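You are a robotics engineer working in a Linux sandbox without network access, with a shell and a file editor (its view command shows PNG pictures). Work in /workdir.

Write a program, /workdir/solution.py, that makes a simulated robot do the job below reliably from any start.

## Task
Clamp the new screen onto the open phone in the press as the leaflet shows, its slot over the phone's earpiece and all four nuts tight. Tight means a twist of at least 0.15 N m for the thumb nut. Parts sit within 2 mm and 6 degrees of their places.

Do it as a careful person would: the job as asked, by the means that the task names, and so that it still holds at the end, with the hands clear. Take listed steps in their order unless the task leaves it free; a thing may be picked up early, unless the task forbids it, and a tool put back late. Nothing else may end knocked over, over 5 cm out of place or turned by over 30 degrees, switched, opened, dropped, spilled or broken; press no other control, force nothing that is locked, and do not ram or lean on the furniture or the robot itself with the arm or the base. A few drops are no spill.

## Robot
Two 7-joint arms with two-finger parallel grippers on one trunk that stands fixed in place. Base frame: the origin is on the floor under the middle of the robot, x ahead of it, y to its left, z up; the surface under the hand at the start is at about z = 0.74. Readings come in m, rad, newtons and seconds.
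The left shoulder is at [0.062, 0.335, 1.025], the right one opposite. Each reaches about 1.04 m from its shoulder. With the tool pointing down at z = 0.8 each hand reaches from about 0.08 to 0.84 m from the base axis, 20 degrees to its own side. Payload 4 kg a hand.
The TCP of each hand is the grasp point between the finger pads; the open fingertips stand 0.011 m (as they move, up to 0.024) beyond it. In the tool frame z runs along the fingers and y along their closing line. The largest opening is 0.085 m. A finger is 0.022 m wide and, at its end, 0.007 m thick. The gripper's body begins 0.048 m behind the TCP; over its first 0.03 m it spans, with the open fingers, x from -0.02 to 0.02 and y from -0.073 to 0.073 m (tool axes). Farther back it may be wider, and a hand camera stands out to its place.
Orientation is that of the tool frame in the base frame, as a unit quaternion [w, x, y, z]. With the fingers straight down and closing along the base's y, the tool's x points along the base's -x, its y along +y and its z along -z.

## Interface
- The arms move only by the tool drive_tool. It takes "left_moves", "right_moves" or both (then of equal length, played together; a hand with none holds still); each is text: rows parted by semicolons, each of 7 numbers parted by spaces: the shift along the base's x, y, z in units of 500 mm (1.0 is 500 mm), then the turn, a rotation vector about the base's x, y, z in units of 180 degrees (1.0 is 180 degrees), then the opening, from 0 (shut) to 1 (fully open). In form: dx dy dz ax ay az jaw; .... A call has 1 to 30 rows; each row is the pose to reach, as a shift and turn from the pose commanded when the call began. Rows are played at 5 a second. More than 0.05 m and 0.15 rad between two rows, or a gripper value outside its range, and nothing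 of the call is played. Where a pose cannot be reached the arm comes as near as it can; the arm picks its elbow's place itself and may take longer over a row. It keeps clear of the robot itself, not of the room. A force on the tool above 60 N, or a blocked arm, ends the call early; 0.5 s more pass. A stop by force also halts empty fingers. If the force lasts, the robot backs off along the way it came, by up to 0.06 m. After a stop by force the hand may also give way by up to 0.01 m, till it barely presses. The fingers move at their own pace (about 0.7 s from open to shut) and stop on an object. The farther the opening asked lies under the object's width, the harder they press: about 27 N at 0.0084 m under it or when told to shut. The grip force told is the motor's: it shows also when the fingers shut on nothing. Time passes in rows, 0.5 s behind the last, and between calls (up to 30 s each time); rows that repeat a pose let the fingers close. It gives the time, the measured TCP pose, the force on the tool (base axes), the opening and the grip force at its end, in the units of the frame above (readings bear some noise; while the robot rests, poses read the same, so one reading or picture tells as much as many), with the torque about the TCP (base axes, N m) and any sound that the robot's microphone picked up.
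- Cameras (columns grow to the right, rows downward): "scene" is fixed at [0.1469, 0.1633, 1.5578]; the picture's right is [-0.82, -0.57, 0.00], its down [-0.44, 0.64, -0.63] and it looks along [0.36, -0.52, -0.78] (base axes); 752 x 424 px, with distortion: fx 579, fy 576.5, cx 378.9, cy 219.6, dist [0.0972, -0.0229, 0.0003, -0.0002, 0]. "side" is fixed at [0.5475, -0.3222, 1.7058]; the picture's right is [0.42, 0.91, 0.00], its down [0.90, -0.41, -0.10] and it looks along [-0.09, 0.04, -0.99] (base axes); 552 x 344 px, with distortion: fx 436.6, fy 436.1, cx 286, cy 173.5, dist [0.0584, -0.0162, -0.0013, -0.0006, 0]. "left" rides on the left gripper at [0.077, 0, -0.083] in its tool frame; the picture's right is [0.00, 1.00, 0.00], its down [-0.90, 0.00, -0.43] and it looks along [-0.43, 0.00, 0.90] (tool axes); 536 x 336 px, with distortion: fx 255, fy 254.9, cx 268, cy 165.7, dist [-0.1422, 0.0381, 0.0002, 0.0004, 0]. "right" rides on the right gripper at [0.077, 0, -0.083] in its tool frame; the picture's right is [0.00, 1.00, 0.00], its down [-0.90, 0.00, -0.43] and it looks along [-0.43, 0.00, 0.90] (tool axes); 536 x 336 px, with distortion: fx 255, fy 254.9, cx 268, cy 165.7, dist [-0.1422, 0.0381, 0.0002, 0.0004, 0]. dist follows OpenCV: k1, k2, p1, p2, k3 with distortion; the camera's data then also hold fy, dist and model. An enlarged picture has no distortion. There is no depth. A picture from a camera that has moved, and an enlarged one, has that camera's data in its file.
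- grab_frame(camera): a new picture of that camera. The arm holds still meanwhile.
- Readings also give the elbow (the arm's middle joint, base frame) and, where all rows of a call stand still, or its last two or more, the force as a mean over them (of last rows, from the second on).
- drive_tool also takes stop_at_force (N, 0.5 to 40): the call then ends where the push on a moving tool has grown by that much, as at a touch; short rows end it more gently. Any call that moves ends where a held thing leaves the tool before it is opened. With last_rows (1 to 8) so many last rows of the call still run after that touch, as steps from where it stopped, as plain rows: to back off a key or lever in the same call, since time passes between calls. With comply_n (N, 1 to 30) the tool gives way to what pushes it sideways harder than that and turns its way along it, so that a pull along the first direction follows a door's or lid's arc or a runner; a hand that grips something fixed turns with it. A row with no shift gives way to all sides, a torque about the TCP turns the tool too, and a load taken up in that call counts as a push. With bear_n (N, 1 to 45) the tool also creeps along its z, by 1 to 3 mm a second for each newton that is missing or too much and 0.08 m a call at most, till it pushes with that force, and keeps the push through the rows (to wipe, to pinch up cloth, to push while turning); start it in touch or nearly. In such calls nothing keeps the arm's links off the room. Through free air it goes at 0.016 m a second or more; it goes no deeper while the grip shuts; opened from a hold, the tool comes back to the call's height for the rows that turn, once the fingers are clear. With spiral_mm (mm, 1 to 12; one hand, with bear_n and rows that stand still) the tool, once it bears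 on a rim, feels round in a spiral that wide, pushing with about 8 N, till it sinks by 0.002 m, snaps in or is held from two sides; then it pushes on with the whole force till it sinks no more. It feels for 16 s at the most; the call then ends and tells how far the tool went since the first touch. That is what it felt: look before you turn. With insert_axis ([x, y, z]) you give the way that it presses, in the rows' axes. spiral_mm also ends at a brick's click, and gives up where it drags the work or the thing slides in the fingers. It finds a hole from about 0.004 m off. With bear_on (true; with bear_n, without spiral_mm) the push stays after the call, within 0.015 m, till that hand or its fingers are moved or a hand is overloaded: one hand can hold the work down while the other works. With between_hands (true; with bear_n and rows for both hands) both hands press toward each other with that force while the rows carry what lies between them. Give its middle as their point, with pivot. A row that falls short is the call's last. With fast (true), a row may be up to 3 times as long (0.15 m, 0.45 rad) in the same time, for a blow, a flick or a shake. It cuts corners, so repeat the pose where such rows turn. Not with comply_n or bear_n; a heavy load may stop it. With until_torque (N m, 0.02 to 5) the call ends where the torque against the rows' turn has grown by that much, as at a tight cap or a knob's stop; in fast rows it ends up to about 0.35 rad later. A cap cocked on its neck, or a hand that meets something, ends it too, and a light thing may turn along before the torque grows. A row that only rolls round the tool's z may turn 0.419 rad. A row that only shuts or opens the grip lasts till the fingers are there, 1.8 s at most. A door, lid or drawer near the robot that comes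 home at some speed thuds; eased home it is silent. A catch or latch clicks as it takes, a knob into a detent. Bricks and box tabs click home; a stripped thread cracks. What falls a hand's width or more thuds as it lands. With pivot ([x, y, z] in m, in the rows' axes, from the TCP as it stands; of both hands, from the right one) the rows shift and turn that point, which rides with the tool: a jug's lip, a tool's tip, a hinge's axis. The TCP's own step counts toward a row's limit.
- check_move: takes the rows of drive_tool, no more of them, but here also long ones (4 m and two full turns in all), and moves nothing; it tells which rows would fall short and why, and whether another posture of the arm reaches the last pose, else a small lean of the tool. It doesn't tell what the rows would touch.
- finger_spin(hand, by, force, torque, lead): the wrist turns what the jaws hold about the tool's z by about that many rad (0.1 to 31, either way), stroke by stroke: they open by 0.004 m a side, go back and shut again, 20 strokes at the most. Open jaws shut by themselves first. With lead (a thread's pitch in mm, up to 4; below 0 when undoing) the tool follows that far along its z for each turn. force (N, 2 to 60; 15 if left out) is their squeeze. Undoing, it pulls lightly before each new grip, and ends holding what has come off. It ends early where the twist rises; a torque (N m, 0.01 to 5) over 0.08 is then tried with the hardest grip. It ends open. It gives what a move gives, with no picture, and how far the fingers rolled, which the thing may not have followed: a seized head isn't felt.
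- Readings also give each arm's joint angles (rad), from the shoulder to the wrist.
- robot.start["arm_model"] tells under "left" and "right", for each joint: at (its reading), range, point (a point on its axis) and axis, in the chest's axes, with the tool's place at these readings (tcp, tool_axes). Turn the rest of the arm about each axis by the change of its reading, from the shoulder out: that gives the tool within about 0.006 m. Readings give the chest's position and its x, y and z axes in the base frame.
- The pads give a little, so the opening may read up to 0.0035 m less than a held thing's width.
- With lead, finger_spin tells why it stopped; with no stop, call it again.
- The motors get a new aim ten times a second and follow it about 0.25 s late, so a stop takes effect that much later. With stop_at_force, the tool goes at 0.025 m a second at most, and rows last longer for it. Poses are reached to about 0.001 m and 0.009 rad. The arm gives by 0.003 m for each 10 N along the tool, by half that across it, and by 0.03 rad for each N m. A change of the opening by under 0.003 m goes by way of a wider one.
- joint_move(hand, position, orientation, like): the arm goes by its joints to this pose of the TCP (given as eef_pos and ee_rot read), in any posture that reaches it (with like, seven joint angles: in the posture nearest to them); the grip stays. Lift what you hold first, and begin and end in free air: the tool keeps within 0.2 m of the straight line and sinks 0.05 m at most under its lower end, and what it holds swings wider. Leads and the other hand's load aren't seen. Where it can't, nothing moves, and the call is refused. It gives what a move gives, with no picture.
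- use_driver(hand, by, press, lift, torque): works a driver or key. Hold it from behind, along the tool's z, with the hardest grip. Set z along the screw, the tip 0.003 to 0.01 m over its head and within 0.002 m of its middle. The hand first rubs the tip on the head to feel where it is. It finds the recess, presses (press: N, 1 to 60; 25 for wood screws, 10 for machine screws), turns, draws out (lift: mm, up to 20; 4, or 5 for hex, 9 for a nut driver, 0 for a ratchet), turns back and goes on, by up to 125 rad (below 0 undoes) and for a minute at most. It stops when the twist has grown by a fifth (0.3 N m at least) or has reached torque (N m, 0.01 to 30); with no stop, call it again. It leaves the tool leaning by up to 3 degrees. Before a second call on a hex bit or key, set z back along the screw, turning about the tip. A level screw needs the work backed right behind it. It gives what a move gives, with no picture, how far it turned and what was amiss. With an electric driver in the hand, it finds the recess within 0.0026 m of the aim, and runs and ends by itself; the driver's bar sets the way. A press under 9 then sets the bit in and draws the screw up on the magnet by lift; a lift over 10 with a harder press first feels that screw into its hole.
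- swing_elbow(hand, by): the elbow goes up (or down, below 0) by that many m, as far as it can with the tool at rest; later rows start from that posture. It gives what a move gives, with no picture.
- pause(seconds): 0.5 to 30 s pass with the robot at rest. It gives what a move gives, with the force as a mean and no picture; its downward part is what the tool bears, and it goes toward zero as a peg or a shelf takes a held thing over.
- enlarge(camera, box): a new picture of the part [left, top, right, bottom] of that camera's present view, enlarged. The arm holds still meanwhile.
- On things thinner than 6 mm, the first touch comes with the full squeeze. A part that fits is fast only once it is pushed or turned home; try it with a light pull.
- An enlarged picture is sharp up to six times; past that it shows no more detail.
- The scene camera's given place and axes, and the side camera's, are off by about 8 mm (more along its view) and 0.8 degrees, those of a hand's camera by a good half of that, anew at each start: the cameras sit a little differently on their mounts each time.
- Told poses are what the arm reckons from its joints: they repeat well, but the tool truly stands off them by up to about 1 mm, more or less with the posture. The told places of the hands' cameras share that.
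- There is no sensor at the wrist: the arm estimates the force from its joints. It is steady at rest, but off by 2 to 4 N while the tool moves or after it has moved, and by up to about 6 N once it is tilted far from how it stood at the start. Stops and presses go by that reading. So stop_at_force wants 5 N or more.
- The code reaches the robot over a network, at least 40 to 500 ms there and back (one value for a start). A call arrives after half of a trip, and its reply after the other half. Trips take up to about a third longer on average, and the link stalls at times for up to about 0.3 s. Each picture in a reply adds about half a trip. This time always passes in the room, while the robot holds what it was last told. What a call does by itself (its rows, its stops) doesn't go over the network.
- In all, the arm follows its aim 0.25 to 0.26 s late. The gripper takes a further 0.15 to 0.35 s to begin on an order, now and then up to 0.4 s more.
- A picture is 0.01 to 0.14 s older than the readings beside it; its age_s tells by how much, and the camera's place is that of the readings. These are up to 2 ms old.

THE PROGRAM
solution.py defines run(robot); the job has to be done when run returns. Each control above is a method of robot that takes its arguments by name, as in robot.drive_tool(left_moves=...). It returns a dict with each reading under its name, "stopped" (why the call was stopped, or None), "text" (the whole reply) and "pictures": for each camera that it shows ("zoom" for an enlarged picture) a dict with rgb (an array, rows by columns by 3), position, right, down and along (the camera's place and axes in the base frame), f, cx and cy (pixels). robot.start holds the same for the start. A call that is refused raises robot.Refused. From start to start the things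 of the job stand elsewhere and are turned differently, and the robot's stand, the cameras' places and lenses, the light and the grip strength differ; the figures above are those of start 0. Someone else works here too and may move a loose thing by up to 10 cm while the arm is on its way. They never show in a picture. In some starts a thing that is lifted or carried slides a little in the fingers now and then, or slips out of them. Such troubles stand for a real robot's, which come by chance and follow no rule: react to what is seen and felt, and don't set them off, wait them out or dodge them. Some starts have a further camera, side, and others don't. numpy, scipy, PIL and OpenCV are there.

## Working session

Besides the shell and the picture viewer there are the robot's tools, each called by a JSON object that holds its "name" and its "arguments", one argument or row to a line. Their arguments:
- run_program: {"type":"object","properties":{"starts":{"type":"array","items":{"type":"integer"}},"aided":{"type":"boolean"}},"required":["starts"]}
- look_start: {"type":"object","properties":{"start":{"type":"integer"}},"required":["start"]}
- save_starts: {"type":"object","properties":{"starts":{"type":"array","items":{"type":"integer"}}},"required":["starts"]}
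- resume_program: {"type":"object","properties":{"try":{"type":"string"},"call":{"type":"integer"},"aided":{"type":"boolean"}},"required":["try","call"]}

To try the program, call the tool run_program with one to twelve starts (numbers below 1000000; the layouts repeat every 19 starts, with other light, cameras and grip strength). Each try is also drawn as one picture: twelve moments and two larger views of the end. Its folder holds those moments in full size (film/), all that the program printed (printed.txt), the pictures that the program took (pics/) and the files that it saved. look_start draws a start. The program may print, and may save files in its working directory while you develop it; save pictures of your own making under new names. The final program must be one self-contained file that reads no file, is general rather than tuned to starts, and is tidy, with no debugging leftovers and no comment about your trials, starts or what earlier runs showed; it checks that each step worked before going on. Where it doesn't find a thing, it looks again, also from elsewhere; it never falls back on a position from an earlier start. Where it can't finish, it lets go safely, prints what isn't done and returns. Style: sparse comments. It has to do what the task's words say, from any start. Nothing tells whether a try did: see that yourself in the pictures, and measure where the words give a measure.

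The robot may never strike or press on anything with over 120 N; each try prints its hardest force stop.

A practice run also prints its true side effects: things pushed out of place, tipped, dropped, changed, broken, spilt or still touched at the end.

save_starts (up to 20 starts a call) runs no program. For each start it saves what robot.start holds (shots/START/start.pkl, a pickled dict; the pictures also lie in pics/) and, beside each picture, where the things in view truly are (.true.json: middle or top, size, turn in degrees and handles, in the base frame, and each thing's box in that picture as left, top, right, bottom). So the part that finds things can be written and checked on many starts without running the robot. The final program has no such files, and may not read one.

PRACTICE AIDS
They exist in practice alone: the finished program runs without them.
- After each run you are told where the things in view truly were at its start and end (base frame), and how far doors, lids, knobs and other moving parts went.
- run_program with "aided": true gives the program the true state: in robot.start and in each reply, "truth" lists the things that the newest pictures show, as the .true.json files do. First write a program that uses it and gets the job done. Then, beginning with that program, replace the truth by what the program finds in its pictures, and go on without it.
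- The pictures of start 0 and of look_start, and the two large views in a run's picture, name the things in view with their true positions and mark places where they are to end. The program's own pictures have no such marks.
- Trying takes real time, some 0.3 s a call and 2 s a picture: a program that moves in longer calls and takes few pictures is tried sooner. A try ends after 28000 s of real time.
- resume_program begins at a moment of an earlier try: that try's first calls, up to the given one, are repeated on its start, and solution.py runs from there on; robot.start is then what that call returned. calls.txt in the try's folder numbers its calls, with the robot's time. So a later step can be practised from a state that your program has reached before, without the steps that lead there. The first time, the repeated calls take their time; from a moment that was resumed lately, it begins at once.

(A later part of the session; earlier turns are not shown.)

View /workdir/w/a.png

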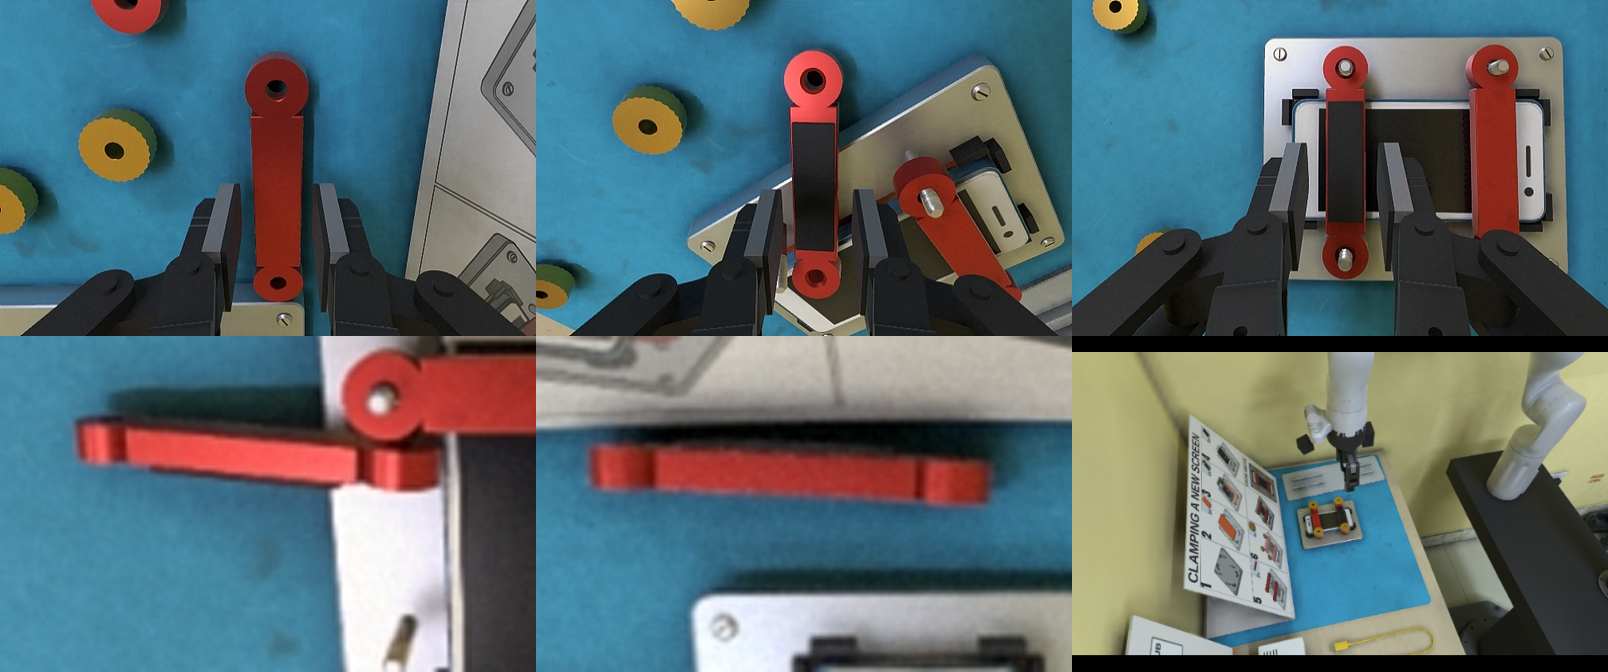

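```bash
cd /workdir && cat src/e_arm.py | sed -n '1,66p;72,135p' ; sed -n '/    def travel/,/^$/p;/    def feel_down/,/^$/p' src/e_arm.py; sed -n '/^class Bench/,/^$/p;/def clearance/,/^$/p' src/f_setup.py; sed -n '/^class Map/,$p' src/b_view.py
```

```text
def hand_hull(opening):
    """Outer points of the fingers (the first eight), the gripper's body and the camera, in the tool frame."""
    half, tip = opening / 2, fingertip(opening)
    points = [(0.011, half + 0.008, tip), (-0.011, half + 0.008, tip), (0.017, half + 0.028, tip - 0.035),
              (-0.017, half + 0.028, tip - 0.035), (0.02, 0.06 + 0.3 * half, -0.06), (-0.02, 0.06 + 0.3 * half, -0.06),
              (0.105, 0.02, -0.078), (0.075, 0.02, -0.066), (0.092, 0.047, -0.122), (-0.06, 0.022, -0.075)]
    return np.array([(x, side * y, z) for x, y, z in points for side in (-1, 1)])


class Bench:
    """The press, the wall on its right, the leaflet leaning behind it and the box to the left of that."""

    def __init__(self, frame):
        self.frame = frame
        self.wall, self.leaflet, self.left = -0.243, 0.115, 0.255

    def at(self, x, y, z, yaw=0.0):
        return self.frame @ flat(x, y, z, yaw)

    def height(self, T):
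        return T[2, 3] - self.frame[2, 3]

    def clearance(self, points):
        x, y, z = apply(inv(self.frame), points).T
        z = z + PLATE_HEIGHT
        leaflet = 0.777 * (self.leaflet - x) + 0.63 * z
        crate = np.max([self.leaflet - 0.01 - x, self.left + 0.015 - y, z - 0.08], axis=0)
        return np.min([y - self.wall, leaflet, crate], axis=0)


class Arm:
    def __init__(self, robot, side):
        start = robot.start
        self.robot, self.side, self.reply = robot, side, start
        self.model = {k: np.array(v) for k, v in start["arm_model"][side].items()}
        self.chest = pose(start["chest position"])
        self.chest[:3, :3] = np.array(start["chest axes"]).T
        self.shoulder = apply(self.chest, self.model["point"][1])
        self.aim, self.jaw = self.tool, min(self.opening, MAX_OPENING)
        self.lens = View(start["pictures"][side])
        self.camera, self.mount = inv(self.tool) @ self.lens.told, np.eye(4)
        self.bench, self.load = None, np.zeros((0, 3))

    def read(self, name):
        return np.array(self.reply[self.side + "_" + name])

    @property
    def tool(self):
        return pose(self.read("eef_pos"), Rotation.from_quat(np.roll(self.read("ee_rot"), -1)).as_rotvec())

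    @property
    def opening(self):
        return float(self.read("opening"))

    @property
    def tips(self):
        """The height of the fingertips' lowest corner."""
        return apply(self.tool, hand_hull(self.opening)[:4])[:, 2].min()

    @property
    def lowest(self):
        """The height of the lowest corner of the fingertips and their load."""
        return apply(self.tool, self.load)[:, 2].min(initial=self.tips)

        return np.arctan2(*(point - self.shoulder)[1::-1])

    def stretch(self, T):
        return np.linalg.norm(apply(T, (0, 0, -WRIST)) - self.shoulder)

    def forward(self, joints):
        """The tool's pose, and each joint's point and axis."""
        T, points, axes = self.chest, [], []
        for point, axis, angle in zip(self.model["point"], unit(self.model["axis"]), joints - self.model["at"]):
            points.append(apply(T, point))
            axes.append(T[:3, :3] @ axis)
            T = T @ pose(point, axis * angle) @ pose(-point)
        tool = pose(self.model["tcp"])
        tool[:3, :3] = self.model["tool_axes"].T
        return T @ tool, np.array(points), np.array(axes)

    def solve(self, T, swing):
        """Joint angles for T with the elbow up, and swung inward by that angle."""
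        sign = np.sign(self.model["axis"][0][2])
        heading = self.heading(apply(T, (0, 0, -WRIST))) - yaw_of(self.chest)
        roll = (yaw_of(T) - yaw_of(self.chest) - heading) % (2 * np.pi) - np.pi
        joints = np.array([sign * heading + swing, 0.7, swing, 1.4, 0, 1.0, sign * roll])
        for _ in range(40):
            now, points, axes = self.forward(joints)
            error = np.r_[T[:3, 3] - now[:3, 3], 0.3 * rotvec(T @ inv(now))]
            if np.abs(error).max() < 1e-4:
                joints[6] = (joints[6] + np.pi) % (2 * np.pi) - np.pi
                return joints
            J = np.r_[np.cross(axes, now[:3, 3] - points).T, 0.3 * axes.T] * (np.arange(7) != 2)
            change = J.T @ np.linalg.solve(J @ J.T + 1e-5 * np.eye(6), error)
            joints += change * min(1, 0.3 / np.abs(change).max())
            joints[3] = max(joints[3], 0.05)
        return None

    def margins(self, joints, opening=None):
        """The room from hand, load, wrist and elbow to the bench's surroundings, and their lowest height."""
        tool, points, _ = self.forward(joints)
        hull = apply(tool, np.vstack([hand_hull(opening or self.jaw), self.load]))
        if self.bench is None:
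            return 1.0, hull[:, 2].min()
        links = apply(inv(self.bench.frame), points[[3, 5]])[:, 1] - self.bench.wall - (0.11, 0.06)
        return min(self.bench.clearance(hull).min(), links.min()), hull[:, 2].min()

    def posture(self, T, swings=(0.3, 0.6, 0.9, 0.0, 1.2)):
        """Joint angles for T within the joints' ranges and with the elbow off the wall, or None."""
        if self.stretch(T) > FULL_REACH:
            return None
        low, high = self.model["range"].T
        for swing in swings:
            joints = self.solve(T, swing)
            if joints is None or (joints < low + 0.07).any() or (joints > high - 0.07).any():
                continue
            elbow = self.forward(joints)[1][3]
            if self.bench is None or apply(inv(self.bench.frame), elbow)[1] > self.bench.wall + 0.13:
                return joints
        return None

    def within_reach(self, T, pivot, reach=REACH - 0.005):
        """T, leaning about the pivot toward the shoulder as far as the arm needs."""
        axis = unit(np.cross(UP, self.shoulder - pivot))
        for lean in np.radians(np.arange(46)):
            leaning = pose(pivot, axis * lean) @ pose(-pivot) @ T
            if self.stretch(leaning) < reach:
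                break
    def travel(self, T):
        """Goes to T by the joints. False if there is no clear way or the arm was stopped."""
        goal = self.posture(T)
        route = [] if goal is None else self.route(goal)
        for joints in route:
            P = T if joints is goal else self.forward(joints)[0]
            rotation = np.roll(Rotation.from_matrix(P[:3, :3]).as_quat(), 1)
            try:
                self.reply = self.robot.joint_move(hand=self.side, position=P[:3, 3].tolist(),
                                                   orientation=rotation.tolist(), like=joints.tolist())
            except self.robot.Refused:
                log(" REFUSED", _tb.format_exc()[-300:])
                return False
            self.aim = self.tool if self.reply["stopped"] else P
            if self.reply["stopped"]:
                log(" STOPPED", self.reply["stopped"])
                return False
        log(" NOWAY", goal, T) if not route else None
        return bool(route)

    def feel_down(self, distance, force=6.0, step=1.2 * MM):
        """Lowers the tool until it touches. True if it did."""
        return not self.go(raised(self.aim, -distance), step, stop_at_force=force)

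class Map:
    """A view's colour classes laid flat on the xy plane of a frame; rows run along x, columns along y."""

    def __init__(self, view, frame, low, high, cell):
        self.frame, self.cell = frame, cell
        self.x, self.y = np.meshgrid(np.arange(low[0], high[0], cell), np.arange(low[1], high[1], cell), indexing="ij")
        points = apply(frame, np.stack([self.x, self.y, 0 * self.x], -1))
        uv = view.project(points).astype(np.float32)
        blur = max(0.3, 0.4 * cell * view.scale(points.mean((0, 1))))
        smooth = cv2.GaussianBlur(view.rgb.astype(np.float32), (0, 0), blur)
        self.seen = view.sees(uv)
        rgb = cv2.remap(smooth, uv[..., 0], uv[..., 1], cv2.INTER_LINEAR) * self.seen[..., None]
        self.classes = {name: c.astype(np.float32) for name, c in colours(rgb, view.level)[0].items()}
```

```bash
cd /workdir && ls src w && wc -l src/* && cat build.sh && cat src/a_base.py src/b_view.py
```

```text
src:
a_base.py
b_view.py
c_models.py
d_find.py
e_arm.py
f_setup.py
g_grasp.py
h_job.py

w:
a.png
b.png
base0.py
base1.py
bench.pkl
dev.py
final.py
fitparts.py
fitpress.py
full.py
k.py
lib.py
mont.py
pic.py
presspar.pkl
presspar2.pkl
quick.py
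resume.py
seatstat.py
sh.py
sol022.py
sol025.py
sol026.py
sol030.py
st.sh
sub.py
sum.py
t1.py
t10.py
t11.py
t12.py
t13.py
t14.py
t15.py
t16.py
t17.py
t18.py
t2.py
t3.py
t4.py
t5.py
t6.py
t7.py
t8.py
t9.py
truth.py
vis0.py
x1.py
x2.py
x3.py
x4.py
x5.py
x6.py
x7.py
x8.py
   80 src/a_base.py
   68 src/b_view.py
  229 src/c_models.py
  156 src/d_find.py
  226 src/e_arm.py
   85 src/f_setup.py
  147 src/g_grasp.py
  558 src/h_job.py
 1549 total
cd /workdir; cat src/[a-z]_*.py w/dev.py "$@" > solution.py; python3 -c "import ast;ast.parse(open('solution.py').read())"; wc -l solution.py
"""Clamp a new screen onto an open phone in a four-stud press, with one arm and its hand camera.

Poses are 4x4 matrices. The press frame lies on the plate's top, x toward the leaflet.
A part's frame lies in the middle of its underside, x along its length, toward the earpiece.
"""
import itertools

import cv2
import numpy as np
from scipy.ndimage import map_coordinates
from scipy.spatial import ConvexHull
from scipy.spatial.transform import Rotation

MM = 1e-3
TABLE = 0.74
PLATE_HEIGHT = 14 * MM
STUD_X, STUD_Y, STUD_TOP = 34.2 * MM, 42.25 * MM, 34 * MM
GUIDE_TOP = 8.55 * MM
MAX_OPENING = 0.085
LEAST_REACH, REACH, FULL_REACH = 0.27, 0.718, 0.732
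WRIST = 0.31
UP = np.array([0.0, 0.0, 1.0])


class Trouble(Exception):
    """A step that cannot be finished."""


def pose(p=(0, 0, 0), turn=(0, 0, 0)):
    T = np.eye(4)
    T[:3, :3] = cv2.Rodrigues(np.asarray(turn, float))[0]
    T[:3, 3] = p
    return T


def flat(x, y, z, yaw=0.0):
    return pose((x, y, z), (0, 0, yaw))


def inv(T):
    out = np.eye(4)
    out[:3, :3] = T[:3, :3].T
    out[:3, 3] = -T[:3, :3].T @ T[:3, 3]
    return out


def apply(T, P):
    return np.asarray(P) @ T[:3, :3].T + T[:3, 3]


def raised(T, dz):
    return pose((0, 0, dz)) @ T


def rotvec(R):
    return Rotation.from_matrix(R[:3, :3]).as_rotvec()


def yaw_of(T):
    return np.arctan2(-T[0, 1], T[1, 1])


def tilt_of(T):
    return np.arccos(min(1.0, abs(T[2, 2])))


def unit(v):
    return v / (np.linalg.norm(v, axis=-1, keepdims=True) + 1e-12)


def ramp(x, low, high):
    return np.clip((x - low) / (high - low), 0, 1)


def fingertip(opening):
    """How far the fingertips stand beyond the TCP; they swing on parallel links."""
    return np.sqrt(0.05715 ** 2 - (0.03706 - (MAX_OPENING - opening) / 2) ** 2) - 0.0327


DOWN = pose(turn=(0, np.pi, 0))


class View:
    """A picture with its camera; tool is the TCP's pose if the camera rides on the hand."""

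    def __init__(self, picture, tool=None, opening=None, mount=np.eye(4)):
        self.rgb = np.ascontiguousarray(picture["rgb"])
        self.size = np.array(self.rgb.shape[1::-1])
        u, _, vt = np.linalg.svd(np.array([picture[k] for k in ("right", "down", "along")], float).T)
        self.told = pose(picture["position"])
        self.told[:3, :3] = u @ vt
        self.T = self.told @ mount
        self.f = np.array([picture["f"], picture.get("fy", picture["f"])], float)
        self.c = np.array([picture["cx"], picture["cy"]], float) - 0.5
        self.dist = np.array(picture.get("dist", np.zeros(5)), float)
        self.level = colours(self.rgb[::2, ::2])[1]
        self.free = np.ones(self.rgb.shape[:2], np.uint8)
        self.tool = tool
        if tool is not None:
            self.hide_fingers(opening)

    def hide_fingers(self, opening):
        half, tip = opening / 2, fingertip(opening)
        pad = [(0.0115, half - 0.0005, tip), (0.0115, half + 0.008, tip), (0.0115, half + 0.014, tip - 0.012),
               (0.0115, half - 0.0005, tip - 0.038), (0.0115, half + 0.014, tip - 0.038)]
        link = [(0.019, half + 0.006, tip - 0.03), (0.016, half + 0.027, tip - 0.03), (0.02, 0.075, -0.05),
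                (0.02, half + 0.002, tip - 0.045), (0.02, 0.012, -0.047)]
        body = [(0.02, 0.0, -0.046), (0.02, 0.075, -0.046), (0.02, 0.0, -0.06)]
        for side, corners in itertools.product((-1, 1), (pad, link, body)):
            P = np.vstack([np.array(corners) * [sx, side, 1] for sx in (-1, 1)])
            uv = np.round(self.project(apply(self.tool, P))).astype(np.int32)
            cv2.fillConvexPoly(self.free, cv2.convexHull(uv), 0)

    def project(self, P):
        v = (np.asarray(P) - self.T[:3, 3]) @ self.T[:3, :3]
        xy = v[..., :2] / np.maximum(v[..., 2:], 1e-3)
        if self.dist.any():
            x, y = xy[..., 0], xy[..., 1]
            k1, k2, p1, p2 = self.dist[:4]
            r2 = np.minimum(x * x + y * y, 3.0)
            k = 1 + k1 * r2 + k2 * r2 * r2
            xy = np.stack([x * k + 2 * p1 * x * y + p2 * (r2 + 2 * x * x),
                           y * k + p1 * (r2 + 2 * y * y) + 2 * p2 * x * y], -1)
        return np.clip(xy * self.f + self.c, -1e4, 1e4)

    def sees(self, uv, border=2):
        inside = ((uv >= border) & (uv < self.size - 1 - border)).all(-1)
        at = np.clip(np.round(uv), 0, self.size - 1).astype(int)
        return inside & (self.free[at[..., 1], at[..., 0]] > 0)

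    def scale(self, point):
        """Pixels per metre at a point."""
        return self.f[0] / np.linalg.norm(point - self.T[:3, 3])


class Map:
    """A view's colour classes laid flat on the xy plane of a frame; rows run along x, columns along y."""

    def __init__(self, view, frame, low, high, cell):
        self.frame, self.cell = frame, cell
        self.x, self.y = np.meshgrid(np.arange(low[0], high[0], cell), np.arange(low[1], high[1], cell), indexing="ij")
        points = apply(frame, np.stack([self.x, self.y, 0 * self.x], -1))
        uv = view.project(points).astype(np.float32)
        blur = max(0.3, 0.4 * cell * view.scale(points.mean((0, 1))))
        smooth = cv2.GaussianBlur(view.rgb.astype(np.float32), (0, 0), blur)
        self.seen = view.sees(uv)
        rgb = cv2.remap(smooth, uv[..., 0], uv[..., 1], cv2.INTER_LINEAR) * self.seen[..., None]
        self.classes = {name: c.astype(np.float32) for name, c in colours(rgb, view.level)[0].items()}
```

```bash
cd /workdir && cat src/c_models.py src/d_find.py
```

```text
def colours(rgb, level=None):
    """Soft colour classes, each from 0 to 1, and the brightness of the blue mat that they are scaled by."""
    h, s, v = cv2.split(cv2.cvtColor(rgb.astype(np.float32) / 255, cv2.COLOR_RGB2HSV))

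    def hue(middle, width):
        return ramp(np.abs((h - middle + 180) % 360 - 180), width + 5, width)

    blue = hue(197, 17) * ramp(s, 0.3, 0.45)
    level = level or (np.median(v[blue > 0.5]) if (blue > 0.5).sum() > 200 else np.percentile(v, 75) + 1e-3)
    lit, glare = ramp(v, 0.03, 0.08), ramp(v / level, 1.55, 1.75) * ramp(s, 0.45, 0.3)
    return {"blue": blue,
            "orange": hue(22, 8) * ramp(s, 0.35, 0.55) * lit,
            "red": hue(-4, 15) * ramp(s, 0.25, 0.4) * lit,
            "green": hue(150, 22) * ramp(s, 0.15, 0.3) * lit,
            "gold": np.maximum(hue(45, 13) * np.maximum(ramp(s, 0.42, 0.6), ramp(v / level, 1.4, 1.6)) * lit, glare),
            "dark": ramp(v / level, 0.8, 0.45) * lit,
            "pale": ramp(s, 0.4, 0.25) * ramp(v / level, 0.6, 1.0)}, level


def box(x, y, x0, x1, y0, y1, radius=0.0):
    """Signed distance to a rounded rectangle."""
    qx = np.abs(x - (x0 + x1) / 2) - (x1 - x0) / 2 + radius
    qy = np.abs(y - (y0 + y1) / 2) - (y1 - y0) / 2 + radius
    return np.hypot(np.maximum(qx, 0), np.maximum(qy, 0)) + np.minimum(np.maximum(qx, qy), 0) - radius


def band(distance, low, high):
    return (distance > low) & (distance < high)


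# Edge samples are rows of: point (mm), tangent, outward direction, the normals of the two faces
# that meet there, and the colour change to expect on the way out (zero for any change).
BRIGHTER, DARKER, ANY = (0.34, 0.33, 0.33), (-0.34, -0.33, -0.33), (0, 0, 0)
REDDER, GREENER, LESS_RED, LESS_ORANGE = (1, 0, 0), (0, 1, 0), (-0.8, 0.4, 0.4), (-0.7, 0, 0.7)


def samples(point, tangent, out, face_a, face_b, change):
    columns = point, tangent, out, face_a, face_b, change
    return np.stack([np.broadcast_to(np.array(column, float), (len(point), 3)) for column in columns], 1)


def contour(x0, x1, y0, y1, radius=2.0, step=2.5):
    """Points and outward normals around a rounded rectangle."""
    middle, core = np.array([x0 + x1, y0 + y1]) / 2, np.array([x1 - x0, y1 - y0]) / 2 - radius
    points, normals = [], []
    for axis, side in itertools.product((0, 1), (-1, 1)):
        normal, along = side * np.eye(2)[axis], np.eye(2)[1 - axis]
        count = int(2 * core[1 - axis] / step)
        for t in (np.arange(count) + 0.5) / max(count, 1) * 2 - 1:
            points.append(middle + normal * (core[axis] + radius) + along * t * core[1 - axis])
            normals.append(normal)
    count = 4 * int(np.pi / 2 * radius / step + 0.2)
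    for angle in (np.arange(count) + 0.5) / max(count, 1) * 2 * np.pi:
        normal = np.array([np.cos(angle), np.sin(angle)])
        points.append(middle + np.sign(normal) * core + radius * normal)
        normals.append(normal)
    return np.array(points), np.array(normals)


def ring(x, y, radius, step):
    return contour(x - radius, x + radius, y - radius, y + radius, radius, step)


def printed(outline, z, change):
    """An edge in a top face."""
    point, out = np.c_[outline[0], np.full(len(outline[0]), z)], np.c_[outline[1], np.zeros(len(outline[1]))]
    return samples(point, np.cross(UP, out), out, UP, -UP, change)


def rim(outline, z, face, change):
    """An edge between a wall and the top (face 1) or the underside (face -1)."""
    edges = printed(outline, z, change)
    edges[:, 3], edges[:, 4] = face * UP, edges[:, 2]
    return edges


def guide_edges():
    profile = np.array([(0, 0), (5, 0), (5, 8.55), (1.8, 8.55), (0, 7.05)])
    rows = []
    for inner, low, high, axes in ((29.55, 48.65, 61.65, [0, 1, 2]), (61.7, 16.5, 29.5, [1, 0, 2])):
        corners = np.c_[np.zeros(5), profile + (inner, 0)]
        sides = np.roll(corners, -1, 0) - corners
        faces = unit(np.cross(sides, (1, 0, 0)))
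        block = []
        for i, corner in enumerate(corners):
            along = corner + np.outer(np.linspace(low + 2, high - 2, 8), (1, 0, 0))
            block.append(samples(along, (1, 0, 0), faces[i - 1] + faces[i], faces[i - 1], faces[i], BRIGHTER))
            for x, end in ((low, (-1, 0, 0)), (high, (1, 0, 0))):
                across = corner + (x, 0, 0) + np.outer((0.3, 0.5, 0.7), sides[i])
                if np.linalg.norm(sides[i]) > 3:
                    block.append(samples(across, unit(sides[i]), faces[i] + end, faces[i], end, BRIGHTER))
        for sx, sy in itertools.product((-1, 1), (-1, 1)):
            mirrored = np.vstack(block)
            mirrored[:, :5] = mirrored[:, :5][..., axes] * (sx, sy, 1)
            rows.append(mirrored)
    return np.vstack(rows)


class Kind:
    """A kind of thing, given in mm.

    face is the height of its colour pattern; pattern(x, y) lists (colour, where it is, where it is not).
    period is its symmetry about z, and tops are (outline, height) of what a finger could land on.
    A loose part also has its count, the height it usually lies at, the width it is gripped at, and
    the fingertips' possible heights over its underside and shifts from its middle, best first.
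    """

    def __init__(self, name, size, face, period, edges, pattern, tops, count=0, rest=0, width=0, grips=(), shifts=()):
        self.name, self.period, self.pattern, self.count = name, period, pattern, count
        self.size, self.face, self.rest, self.width, self.grips, self.shifts = (
            np.array(value) * MM for value in (size, face, rest, width, grips, shifts))
        self.tops = np.vstack([printed(outline, z, ANY)[:, 0] for outline, z in tops]) * MM
        self.edges = np.vstack(edges)
        self.edges[:, 0] *= MM

    def corners(self, T, margin=0.0):
        x, y, z = self.size / (2, 2, 1) + (margin, margin, 0)
        return apply(T, list(itertools.product((-x, x), (-y, y), (0, z))))


def press_pattern(x, y):
    plate = box(x, y, -77.7, 77.7, -61.75, 61.75, 6)
    guides = np.minimum(box(abs(x), abs(y), 48.6, 61.6, 29.5, 34.5), box(abs(x), abs(y), 61.7, 66.7, 16.5, 29.5))
    return [("blue", band(plate, 5, 13), band(plate, -20, -1)), ("dark", guides < 1, band(guides, 5, 12))]


def pad_pattern(x, y):
    body = box(x, y, -61, 61, -29, 29, 7.7)
    return [("orange", band(body, -12, 0), band(body, 0, 8))]


BATTERY, SHIELD, CHIP = (-40.8, 16.7, -17.7, 22.06), (24.9, 44.4, -0.16, 20.0), (26.35, 40.76, -19.84, -3.26)
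BOARDS = (-55.1, -44.3, -22.1, 22.1), (20.35, 55.2, -23.2, 23.2)
DISPLAY, SLOT = (-48.2, 45.8, -24.4, 24.4), (51.4, 53.4, -7.3, 7.3)


def phone_pattern(x, y):
    battery, shield, chip = (box(x, y, *b) < 0 for b in (BATTERY, SHIELD, CHIP))
    boards = ((box(x, y, *BOARDS[0]) < 0) | (box(x, y, *BOARDS[1]) < 0)) & ~shield & ~chip
    body = box(x, y, -61, 61, -29, 29, 7)
    return [("green", boards, battery | shield | band(body, -3, 4)),
            ("dark", battery | chip, shield | band(body, -4, 0))]


def screen_pattern(x, y):
    display = box(x, y, *DISPLAY)
    bezel = (box(x, y, -59.65, 59.65, -27.5, 27.5, 6) < 0) & (display > 0)
    return [("dark", band(display, -8, 0), bezel), ("pale", bezel, band(display, -8, 0))]


def bar_pattern(x, y):
    body = np.minimum(box(x, y, -33, 33, -9, 9), np.hypot(abs(x) - 42.2, y) - 10.6)
    return [("red", body < 0, band(body, 1, 8))]


def nut_pattern(x, y):
    r = np.hypot(x, y)
    return [("gold", band(r, 4.5, 11.5), band(r, 14, 20) | (r < 2.5))]


def wheel_pattern(x, y):
    return [("gold", box(x, y, -4, 4, -9, 9) < 0, band(np.hypot(x, y), 16, 20))]


def nut_edges(T):
    """The edges of the nut's knurled disc and of the hub under it, moved by T."""
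    rows = [rim(ring(0, 0, 12.33, 1.5), z, face, ANY) for z, face in ((13, 1), (4, -1))]
    for radius, z, face, change in ((12.33, 13, 1, ANY), (3.36, 13, 1, REDDER), (12.33, 4, -1, ANY), (6.9, 0, -1, ANY),
                                    (4.4, 0, -1, REDDER)):
        rows.append(printed(ring(0, 0, radius, 0.3 + radius / 20), z, change))
        rows[-1][:, 3:5] = face * UP, 0 * UP
    edges = np.vstack(rows)
    edges[:, :5] = edges[:, :5] @ T[:3, :3].T
    edges[:, 0] += T[:3, 3]
    return [edges]


def bar_edges():
    rows = []
    for side in (-1, 1):
        points, normals = ring(side * 42.2, 0, 10.55, 1.2)
        outer = side * normals[:, 0] > -0.5
        flank = np.c_[np.linspace(-30, 30, 24), np.full(24, side * 9.0)], np.tile((0.0, side), (24, 1))
        rows += [printed((points[outer], normals[outer]), 12, LESS_RED), printed(flank, 12, LESS_RED),
                 printed(ring(side * 42.2, 0, 3.33, 1.0), 12, REDDER)]
    return rows


def press_tops():
    tops = [(contour(-77.7, 77.7, -61.75, 61.75, 5.8, 1), 0)]
    for sx, sy in itertools.product((-1, 1), (-1, 1)):
        tops.append((ring(sx * STUD_X / MM, sy * STUD_Y / MM, 3, 1), STUD_TOP / MM))
        for x0, x1, y0, y1 in ((48.6, 61.6, 29.5, 34.5), (61.7, 66.7, 16.5, 29.5)):
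            tops.append((contour(*sorted((sx * x0, sx * x1)), *sorted((sy * y0, sy * y1)), 0.1, 1), 8.55))
    return tops


CASE = contour(-61, 61, -29, 29, 7.7)
PRESS = Kind("press", (155.4, 123.5, 0), 4, np.pi,
             [guide_edges(), rim(contour(-77.7, 77.7, -61.75, 61.75, 5.8, 4), 0, 1, (-1, 0, 0))], press_pattern,
             press_tops())
PAD = Kind("pad", (122, 58, 4), 4, np.pi, [rim(CASE, 4, 1, LESS_ORANGE), rim(CASE, 0, -1, LESS_ORANGE)], pad_pattern,
           [(CASE, 4)], count=1, rest=-1, width=58, grips=(-1, 0.5), shifts=(0, 5, -5, 10, -10))
PHONE = Kind("phone", (122, 58, 8.7), 7.2, 2 * np.pi,
             [printed(contour(*b), 7.2, change) for b, change in
              ((BATTERY, BRIGHTER), (SHIELD, DARKER), (CHIP, GREENER), (BOARDS[0], REDDER), (BOARDS[1], REDDER))],
             phone_pattern, [(CASE, 8.7)],
             count=1, rest=-12, width=58, grips=(1.5, 3, 4.5), shifts=(0, 5, -5, 10, -10, 14, -14))
SCREEN = Kind("screen", (119.3, 55, 2.3), 2.3, 2 * np.pi,
              [printed(outline, 2.3, BRIGHTER) for outline in
               (contour(*DISPLAY, 1.0), contour(*SLOT, 1.0, 0.6), ring(52.4, -14.5, 2.1, 0.7))],
              screen_pattern, [(contour(-59.65, 59.65, -27.5, 27.5, 6), 2.3)],
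              count=1, rest=-1, width=55, grips=(-1.5, 0.3), shifts=(0, 5, -5))
BAR = Kind("bar", (105.6, 21.2, 12), 12, np.pi, bar_edges(), bar_pattern,
           [(outline, 12) for outline in (contour(-42, 42, -9, 9), ring(-42.2, 0, 10.6, 1), ring(42.2, 0, 10.6, 1))],
           count=2, rest=-12, width=18, grips=(2, 4.5, 7), shifts=(0, 6, -6, 12, -12, 18, -18))
NUT = Kind("nut", (24.6, 24.6, 13), 13, 0, nut_edges(pose()), nut_pattern, [(ring(0, 0, 12.3, 1), 13)],
           count=4, rest=-12, width=24.4, grips=(2.5, 5, 7.5), shifts=(0, 2, -2, 4, -4))
PARTS = PAD, PHONE, SCREEN, BAR, NUT

# A fallen nut may lie hub up, or stand on its edge with the hub toward x. DISC is the height of its disc's middle.
HUB_UP = Kind("nut", (24.6, 24.6, 13), 10, 0, nut_edges(pose((0, 0, 13), (np.pi, 0, 0))), nut_pattern,
              [(ring(0, 0, 12.3, 1), 13)], rest=-12, width=24.4, grips=(2.5, 5), shifts=(0, 2, -2, 4, -4))
ON_EDGE = Kind("nut", (17, 24.6, 24.6), 21, 2 * np.pi, nut_edges(pose((8.5, 0, 12.3), (0, -np.pi / 2, 0))),
               wheel_pattern, [(contour(-4.5, 8.5, -12.3, 12.3), 24.6)],
               rest=-12, width=24.4, grips=(8,), shifts=(0, 4, -4))
DISC = {NUT: 8.5 * MM, HUB_UP: 4.5 * MM, ON_EDGE: 12.3 * MM}


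NARROW = 1.5, 1.5, 0.8, 0.6


def match(chart, kind, count=1):
    """The best places of a kind's pattern in a map, as (score, pose)."""
    n = int((np.hypot(*kind.size[:2]) / 2 + 10 * MM) / chart.cell)
    u, v = np.mgrid[-n:n + 1, -n:n + 1] * chart.cell / MM
    best = np.full(chart.seen.shape, -1.0, np.float32)
    turned = np.zeros_like(best)
    for yaw in np.arange(0, kind.period or 1e-3, np.radians(5)):
        c, s = np.cos(yaw), np.sin(yaw)
        layers = kind.pattern(c * u + s * v, c * v - s * u)
        score = sum(cv2.filter2D(chart.classes[name], -1, (on / on.sum() - off / off.sum()).astype(np.float32),
                                 borderType=cv2.BORDER_CONSTANT) for name, on, off in layers) / len(layers)
        turned[score > best] = yaw
        best = np.maximum(best, score)
    peaks = []
    for _ in range(count):
        i, j = np.unravel_index(best.argmax(), best.shape)
        peaks.append((float(best[i, j]), chart.frame @ flat(chart.x[i, j], chart.y[i, j], -kind.face, turned[i, j])))
        cv2.circle(best, (int(j), int(i)), int(0.8 * kind.size[1] / chart.cell), -1.0, -1)
    return peaks


def likeness(view, kind, T):
    """How well the colours at T fit the kind's pattern, marked down where too little of it shows."""
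    half = kind.size[:2] / 2 + 8 * MM
    chart = Map(view, T @ pose((0, 0, kind.face)), -half, half, MM)
    scores = []
    for name, on, off in kind.pattern(chart.x / MM, chart.y / MM):
        inside, outside = (chart.classes[name][zone & chart.seen].sum() / max((zone & chart.seen).sum(), 1)
                           for zone in (on, off))
        scores.append((inside - outside) * ramp(chart.seen[on].mean(), 0.45, 0.75))
    return np.mean(scores)


def find_edges(view, kind, T, span):
    """Looks across each visible model edge. Gives the edges, what was found, the normals and which are real."""
    edges = kind.edges
    toward = apply(inv(T), view.T[:3, 3]) - edges[:, 0]
    edges = edges[((edges[:, 3] * toward).sum(1) > 0) != ((edges[:, 4] * toward).sum(1) > 0)]
    edges = edges[view.sees(view.project(apply(T, edges[:, 0])), 3)]
    point, change = edges[:, 0], edges[:, 5]
    uv, ahead, out = (view.project(apply(T, point + 1e-4 * d)) for d in (0, edges[:, 1], edges[:, 2]))
    normal = unit(ahead - uv)[:, ::-1] * (1, -1)
    normal *= np.sign(((out - uv) * normal).sum(1, keepdims=True))
    scale = view.scale(T[:3, 3])
    stride = max(0.5, 0.1 * MM * scale)
    n = int(max(1.5, span * scale) / stride) + 2
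    offsets = np.arange(-n, n + 1) * stride
    if not hasattr(view, "smooth"):
        view.smooth = cv2.split(cv2.GaussianBlur(view.rgb.astype(np.float32), (0, 0), 1.4 * stride))
    at = uv[:, None] + offsets[:, None] * normal[:, None]
    profile = np.stack([map_coordinates(c, [at[..., 1], at[..., 0]], order=1, mode="nearest") for c in view.smooth], -1)
    step = profile[:, 2:] - profile[:, :-2]
    directed, plain = (step * change[:, None]).sum(2), np.linalg.norm(step, axis=2) / 1.7
    response = np.where(change.any(1, keepdims=True), directed, plain)
    k, rows = response[:, 1:-1].argmax(1) + 1, np.arange(len(point))
    before, peak, after = response[rows, k - 1], response[rows, k], response[rows, k + 1]
    shift = offsets[k + 1] + 0.5 * stride * (before - after) / np.minimum(before - 2 * peak + after, -1e-6)
    return edges, uv + shift[:, None] * normal, normal, (peak > 3.5) & (peak >= before) & (peak >= after)


def fit(kind, views, T, slack, spans=(4, 2.5, 1.5, 0.8, 0.6), seen=None):
    """Fits a kind's edges to views, starting from T, which is trusted to slack (mm and degrees, own axes).

    Gives the pose and the share of edges that agree with it, lengthwise or crosswise, whichever is less.
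    Where seen tells the pose that each view's camera alone sees, the camera's seat on the hand is
    fitted too, and given as a third result.
    """
    sigma = np.r_[np.array(slack[:3]) * MM, np.radians(slack[3:]), ([8 * MM] * 3 + [0.015] * 3) * bool(seen)]

    def state(x):
        for view in views if seen else ():
            view.T = view.told @ pose(x[6:9], x[9:])
        return T @ pose(x[:3], x[3:6])

    def residuals(x):
        now = state(x)
        return np.concatenate([((view.project(apply(now, edges[ok, 0])) - uv[ok]) * normal[ok]).sum(1) / pixel
                               for view, pixel, (edges, uv, normal, ok) in zip(views, pixels, found)])

    x = np.zeros(len(sigma))
    pixels = [max(1.0, 0.25 * MM * view.scale(T[:3, 3])) for view in views]
    for turn, span in enumerate(spans):
        now = state(x)
        found = [find_edges(view, kind, view.T @ seen[i] if seen and not turn else now, span * MM)
                 for i, view in enumerate(views)]
        edges, real = (np.concatenate([f[i] for f in found]) for i in (0, 3))
        if real.sum() < 15:
            return (T, 0.0) + (np.eye(4),) * bool(seen)
        for _ in range(3):
            r = residuals(x)
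            J = np.stack([(residuals(x + d) - r) / 1e-6 for d in 1e-6 * np.eye(len(x))], 1) * sigma
            weight = 1 / (1 + (r / max(0.3, 3 * np.median(np.abs(r)))) ** 2)
            x -= sigma * np.linalg.solve(J.T @ (J * weight[:, None]) + np.eye(len(x)), J.T @ (weight * r) + x / sigma)
    real[real] = np.abs(residuals(x)) < 1.0
    crosswise = np.abs(edges[:, 1, 1]) > 0.7
    agree = min(real[group].sum() / max(group.sum(), 12) for group in (crosswise, ~crosswise))
    return (state(x), agree) + ((pose(x[6:9], x[9:]),) if seen else ())


def refit(kind, view, T, slack):
    """A fit from a good guess, which looks wider only if the nearest edges don't agree."""
    near = fit(kind, [view], T, slack, NARROW)
    return near if near[1] > 0.85 else max(near, fit(kind, [view], T, slack), key=lambda found: found[1])


def levelled(kind, T):
    """T without a tilt that is too small to be real; a nut always counts as lying level."""
    if kind not in DISC and tilt_of(T) > np.radians(3):
        return T
    middle = DISC.get(kind, 0) * UP
    return flat(*apply(T, middle) - middle, yaw_of(T))


def recognise(view, kind, T, plate, expected):
    """How surely a part lies near T, and its pose: at its usual height if that fits about as well as any."""
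    count = 2 if kind is SCREEN else 12 if kind is ON_EDGE else 1
    guesses = [T @ flat(0, 0, 0, 2 * np.pi * k / count) for k in range(count)]
    T, agree = max((fit(kind, [view], guess, (4, 4, 4, 2, 2, 4)) for guess in guesses), key=lambda found: found[1])
    if agree < 0.3:
        return 0.0, T
    eye, face, rest = view.T[:3, 3], apply(T, (0, 0, kind.face)), plate + kind.rest
    x, y, _ = eye + (face - eye) * (rest + kind.face - eye[2]) / (face[2] - eye[2])
    resting = fit(kind, [view], flat(x, y, rest, yaw_of(T)), (3, 3, 0.01, 0.01, 0.01, 3), (2, 1, 0.6))
    if resting[1] > agree - 0.1 or T[2, 3] < plate - PLATE_HEIGHT - 0.002:
        T, agree = resting[0], max(agree, resting[1])
    return agree * max(likeness(view, kind, T), 0.6 * (expected and agree > 0.75)), levelled(kind, T)


def which_way_up(view, kind, T, agree):
    """Tries a level nut's fit the other way up too; the upright one counts only if it is clearly better."""
    other = HUB_UP if kind is NUT else NUT
    turned, also = fit(other, [view], T @ pose((DISC[kind] - DISC[other]) * UP), (3, 3, 3, 3, 3, 10), NARROW)
    return max((agree, kind, T), (also, other, turned), key=lambda found: found[0] + 0.04 * (found[1] is HUB_UP))


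def identify_nut(view, middle):
    """How the nut with its disc near that point lies, seen from close by: (agreement, kind, pose)."""
    around, wide = np.arange(12) * np.pi / 6, (4, 2.5) + NARROW
    guesses = ([(kind, (0, 0, 0), lift * MM, spans) for lift in (0, -3.5, 3.5) for spans in (wide, NARROW)
                for kind in (NUT, HUB_UP)]
               + [(NUT, (0.4 * np.cos(a), 0.4 * np.sin(a), 0), 0, wide) for a in around[::2]]
               + [(ON_EDGE, (0, 0, a), 0, wide) for a in around])
    best = 0.0, None, None
    for kind, turn, lift, spans in guesses:
        guess = pose(middle + lift * UP, turn) @ pose(-DISC[kind] * UP)
        T, agree = fit(kind, [view], guess, (3, 3, 3, 3, 3, 10), spans)
        found = (agree, kind, T) if kind is ON_EDGE or agree < 0.4 else which_way_up(view, kind, T, agree)
        best = found if found[0] > best[0] + 0.03 else best
        if best[0] > 0.85:
            break
    return best
```

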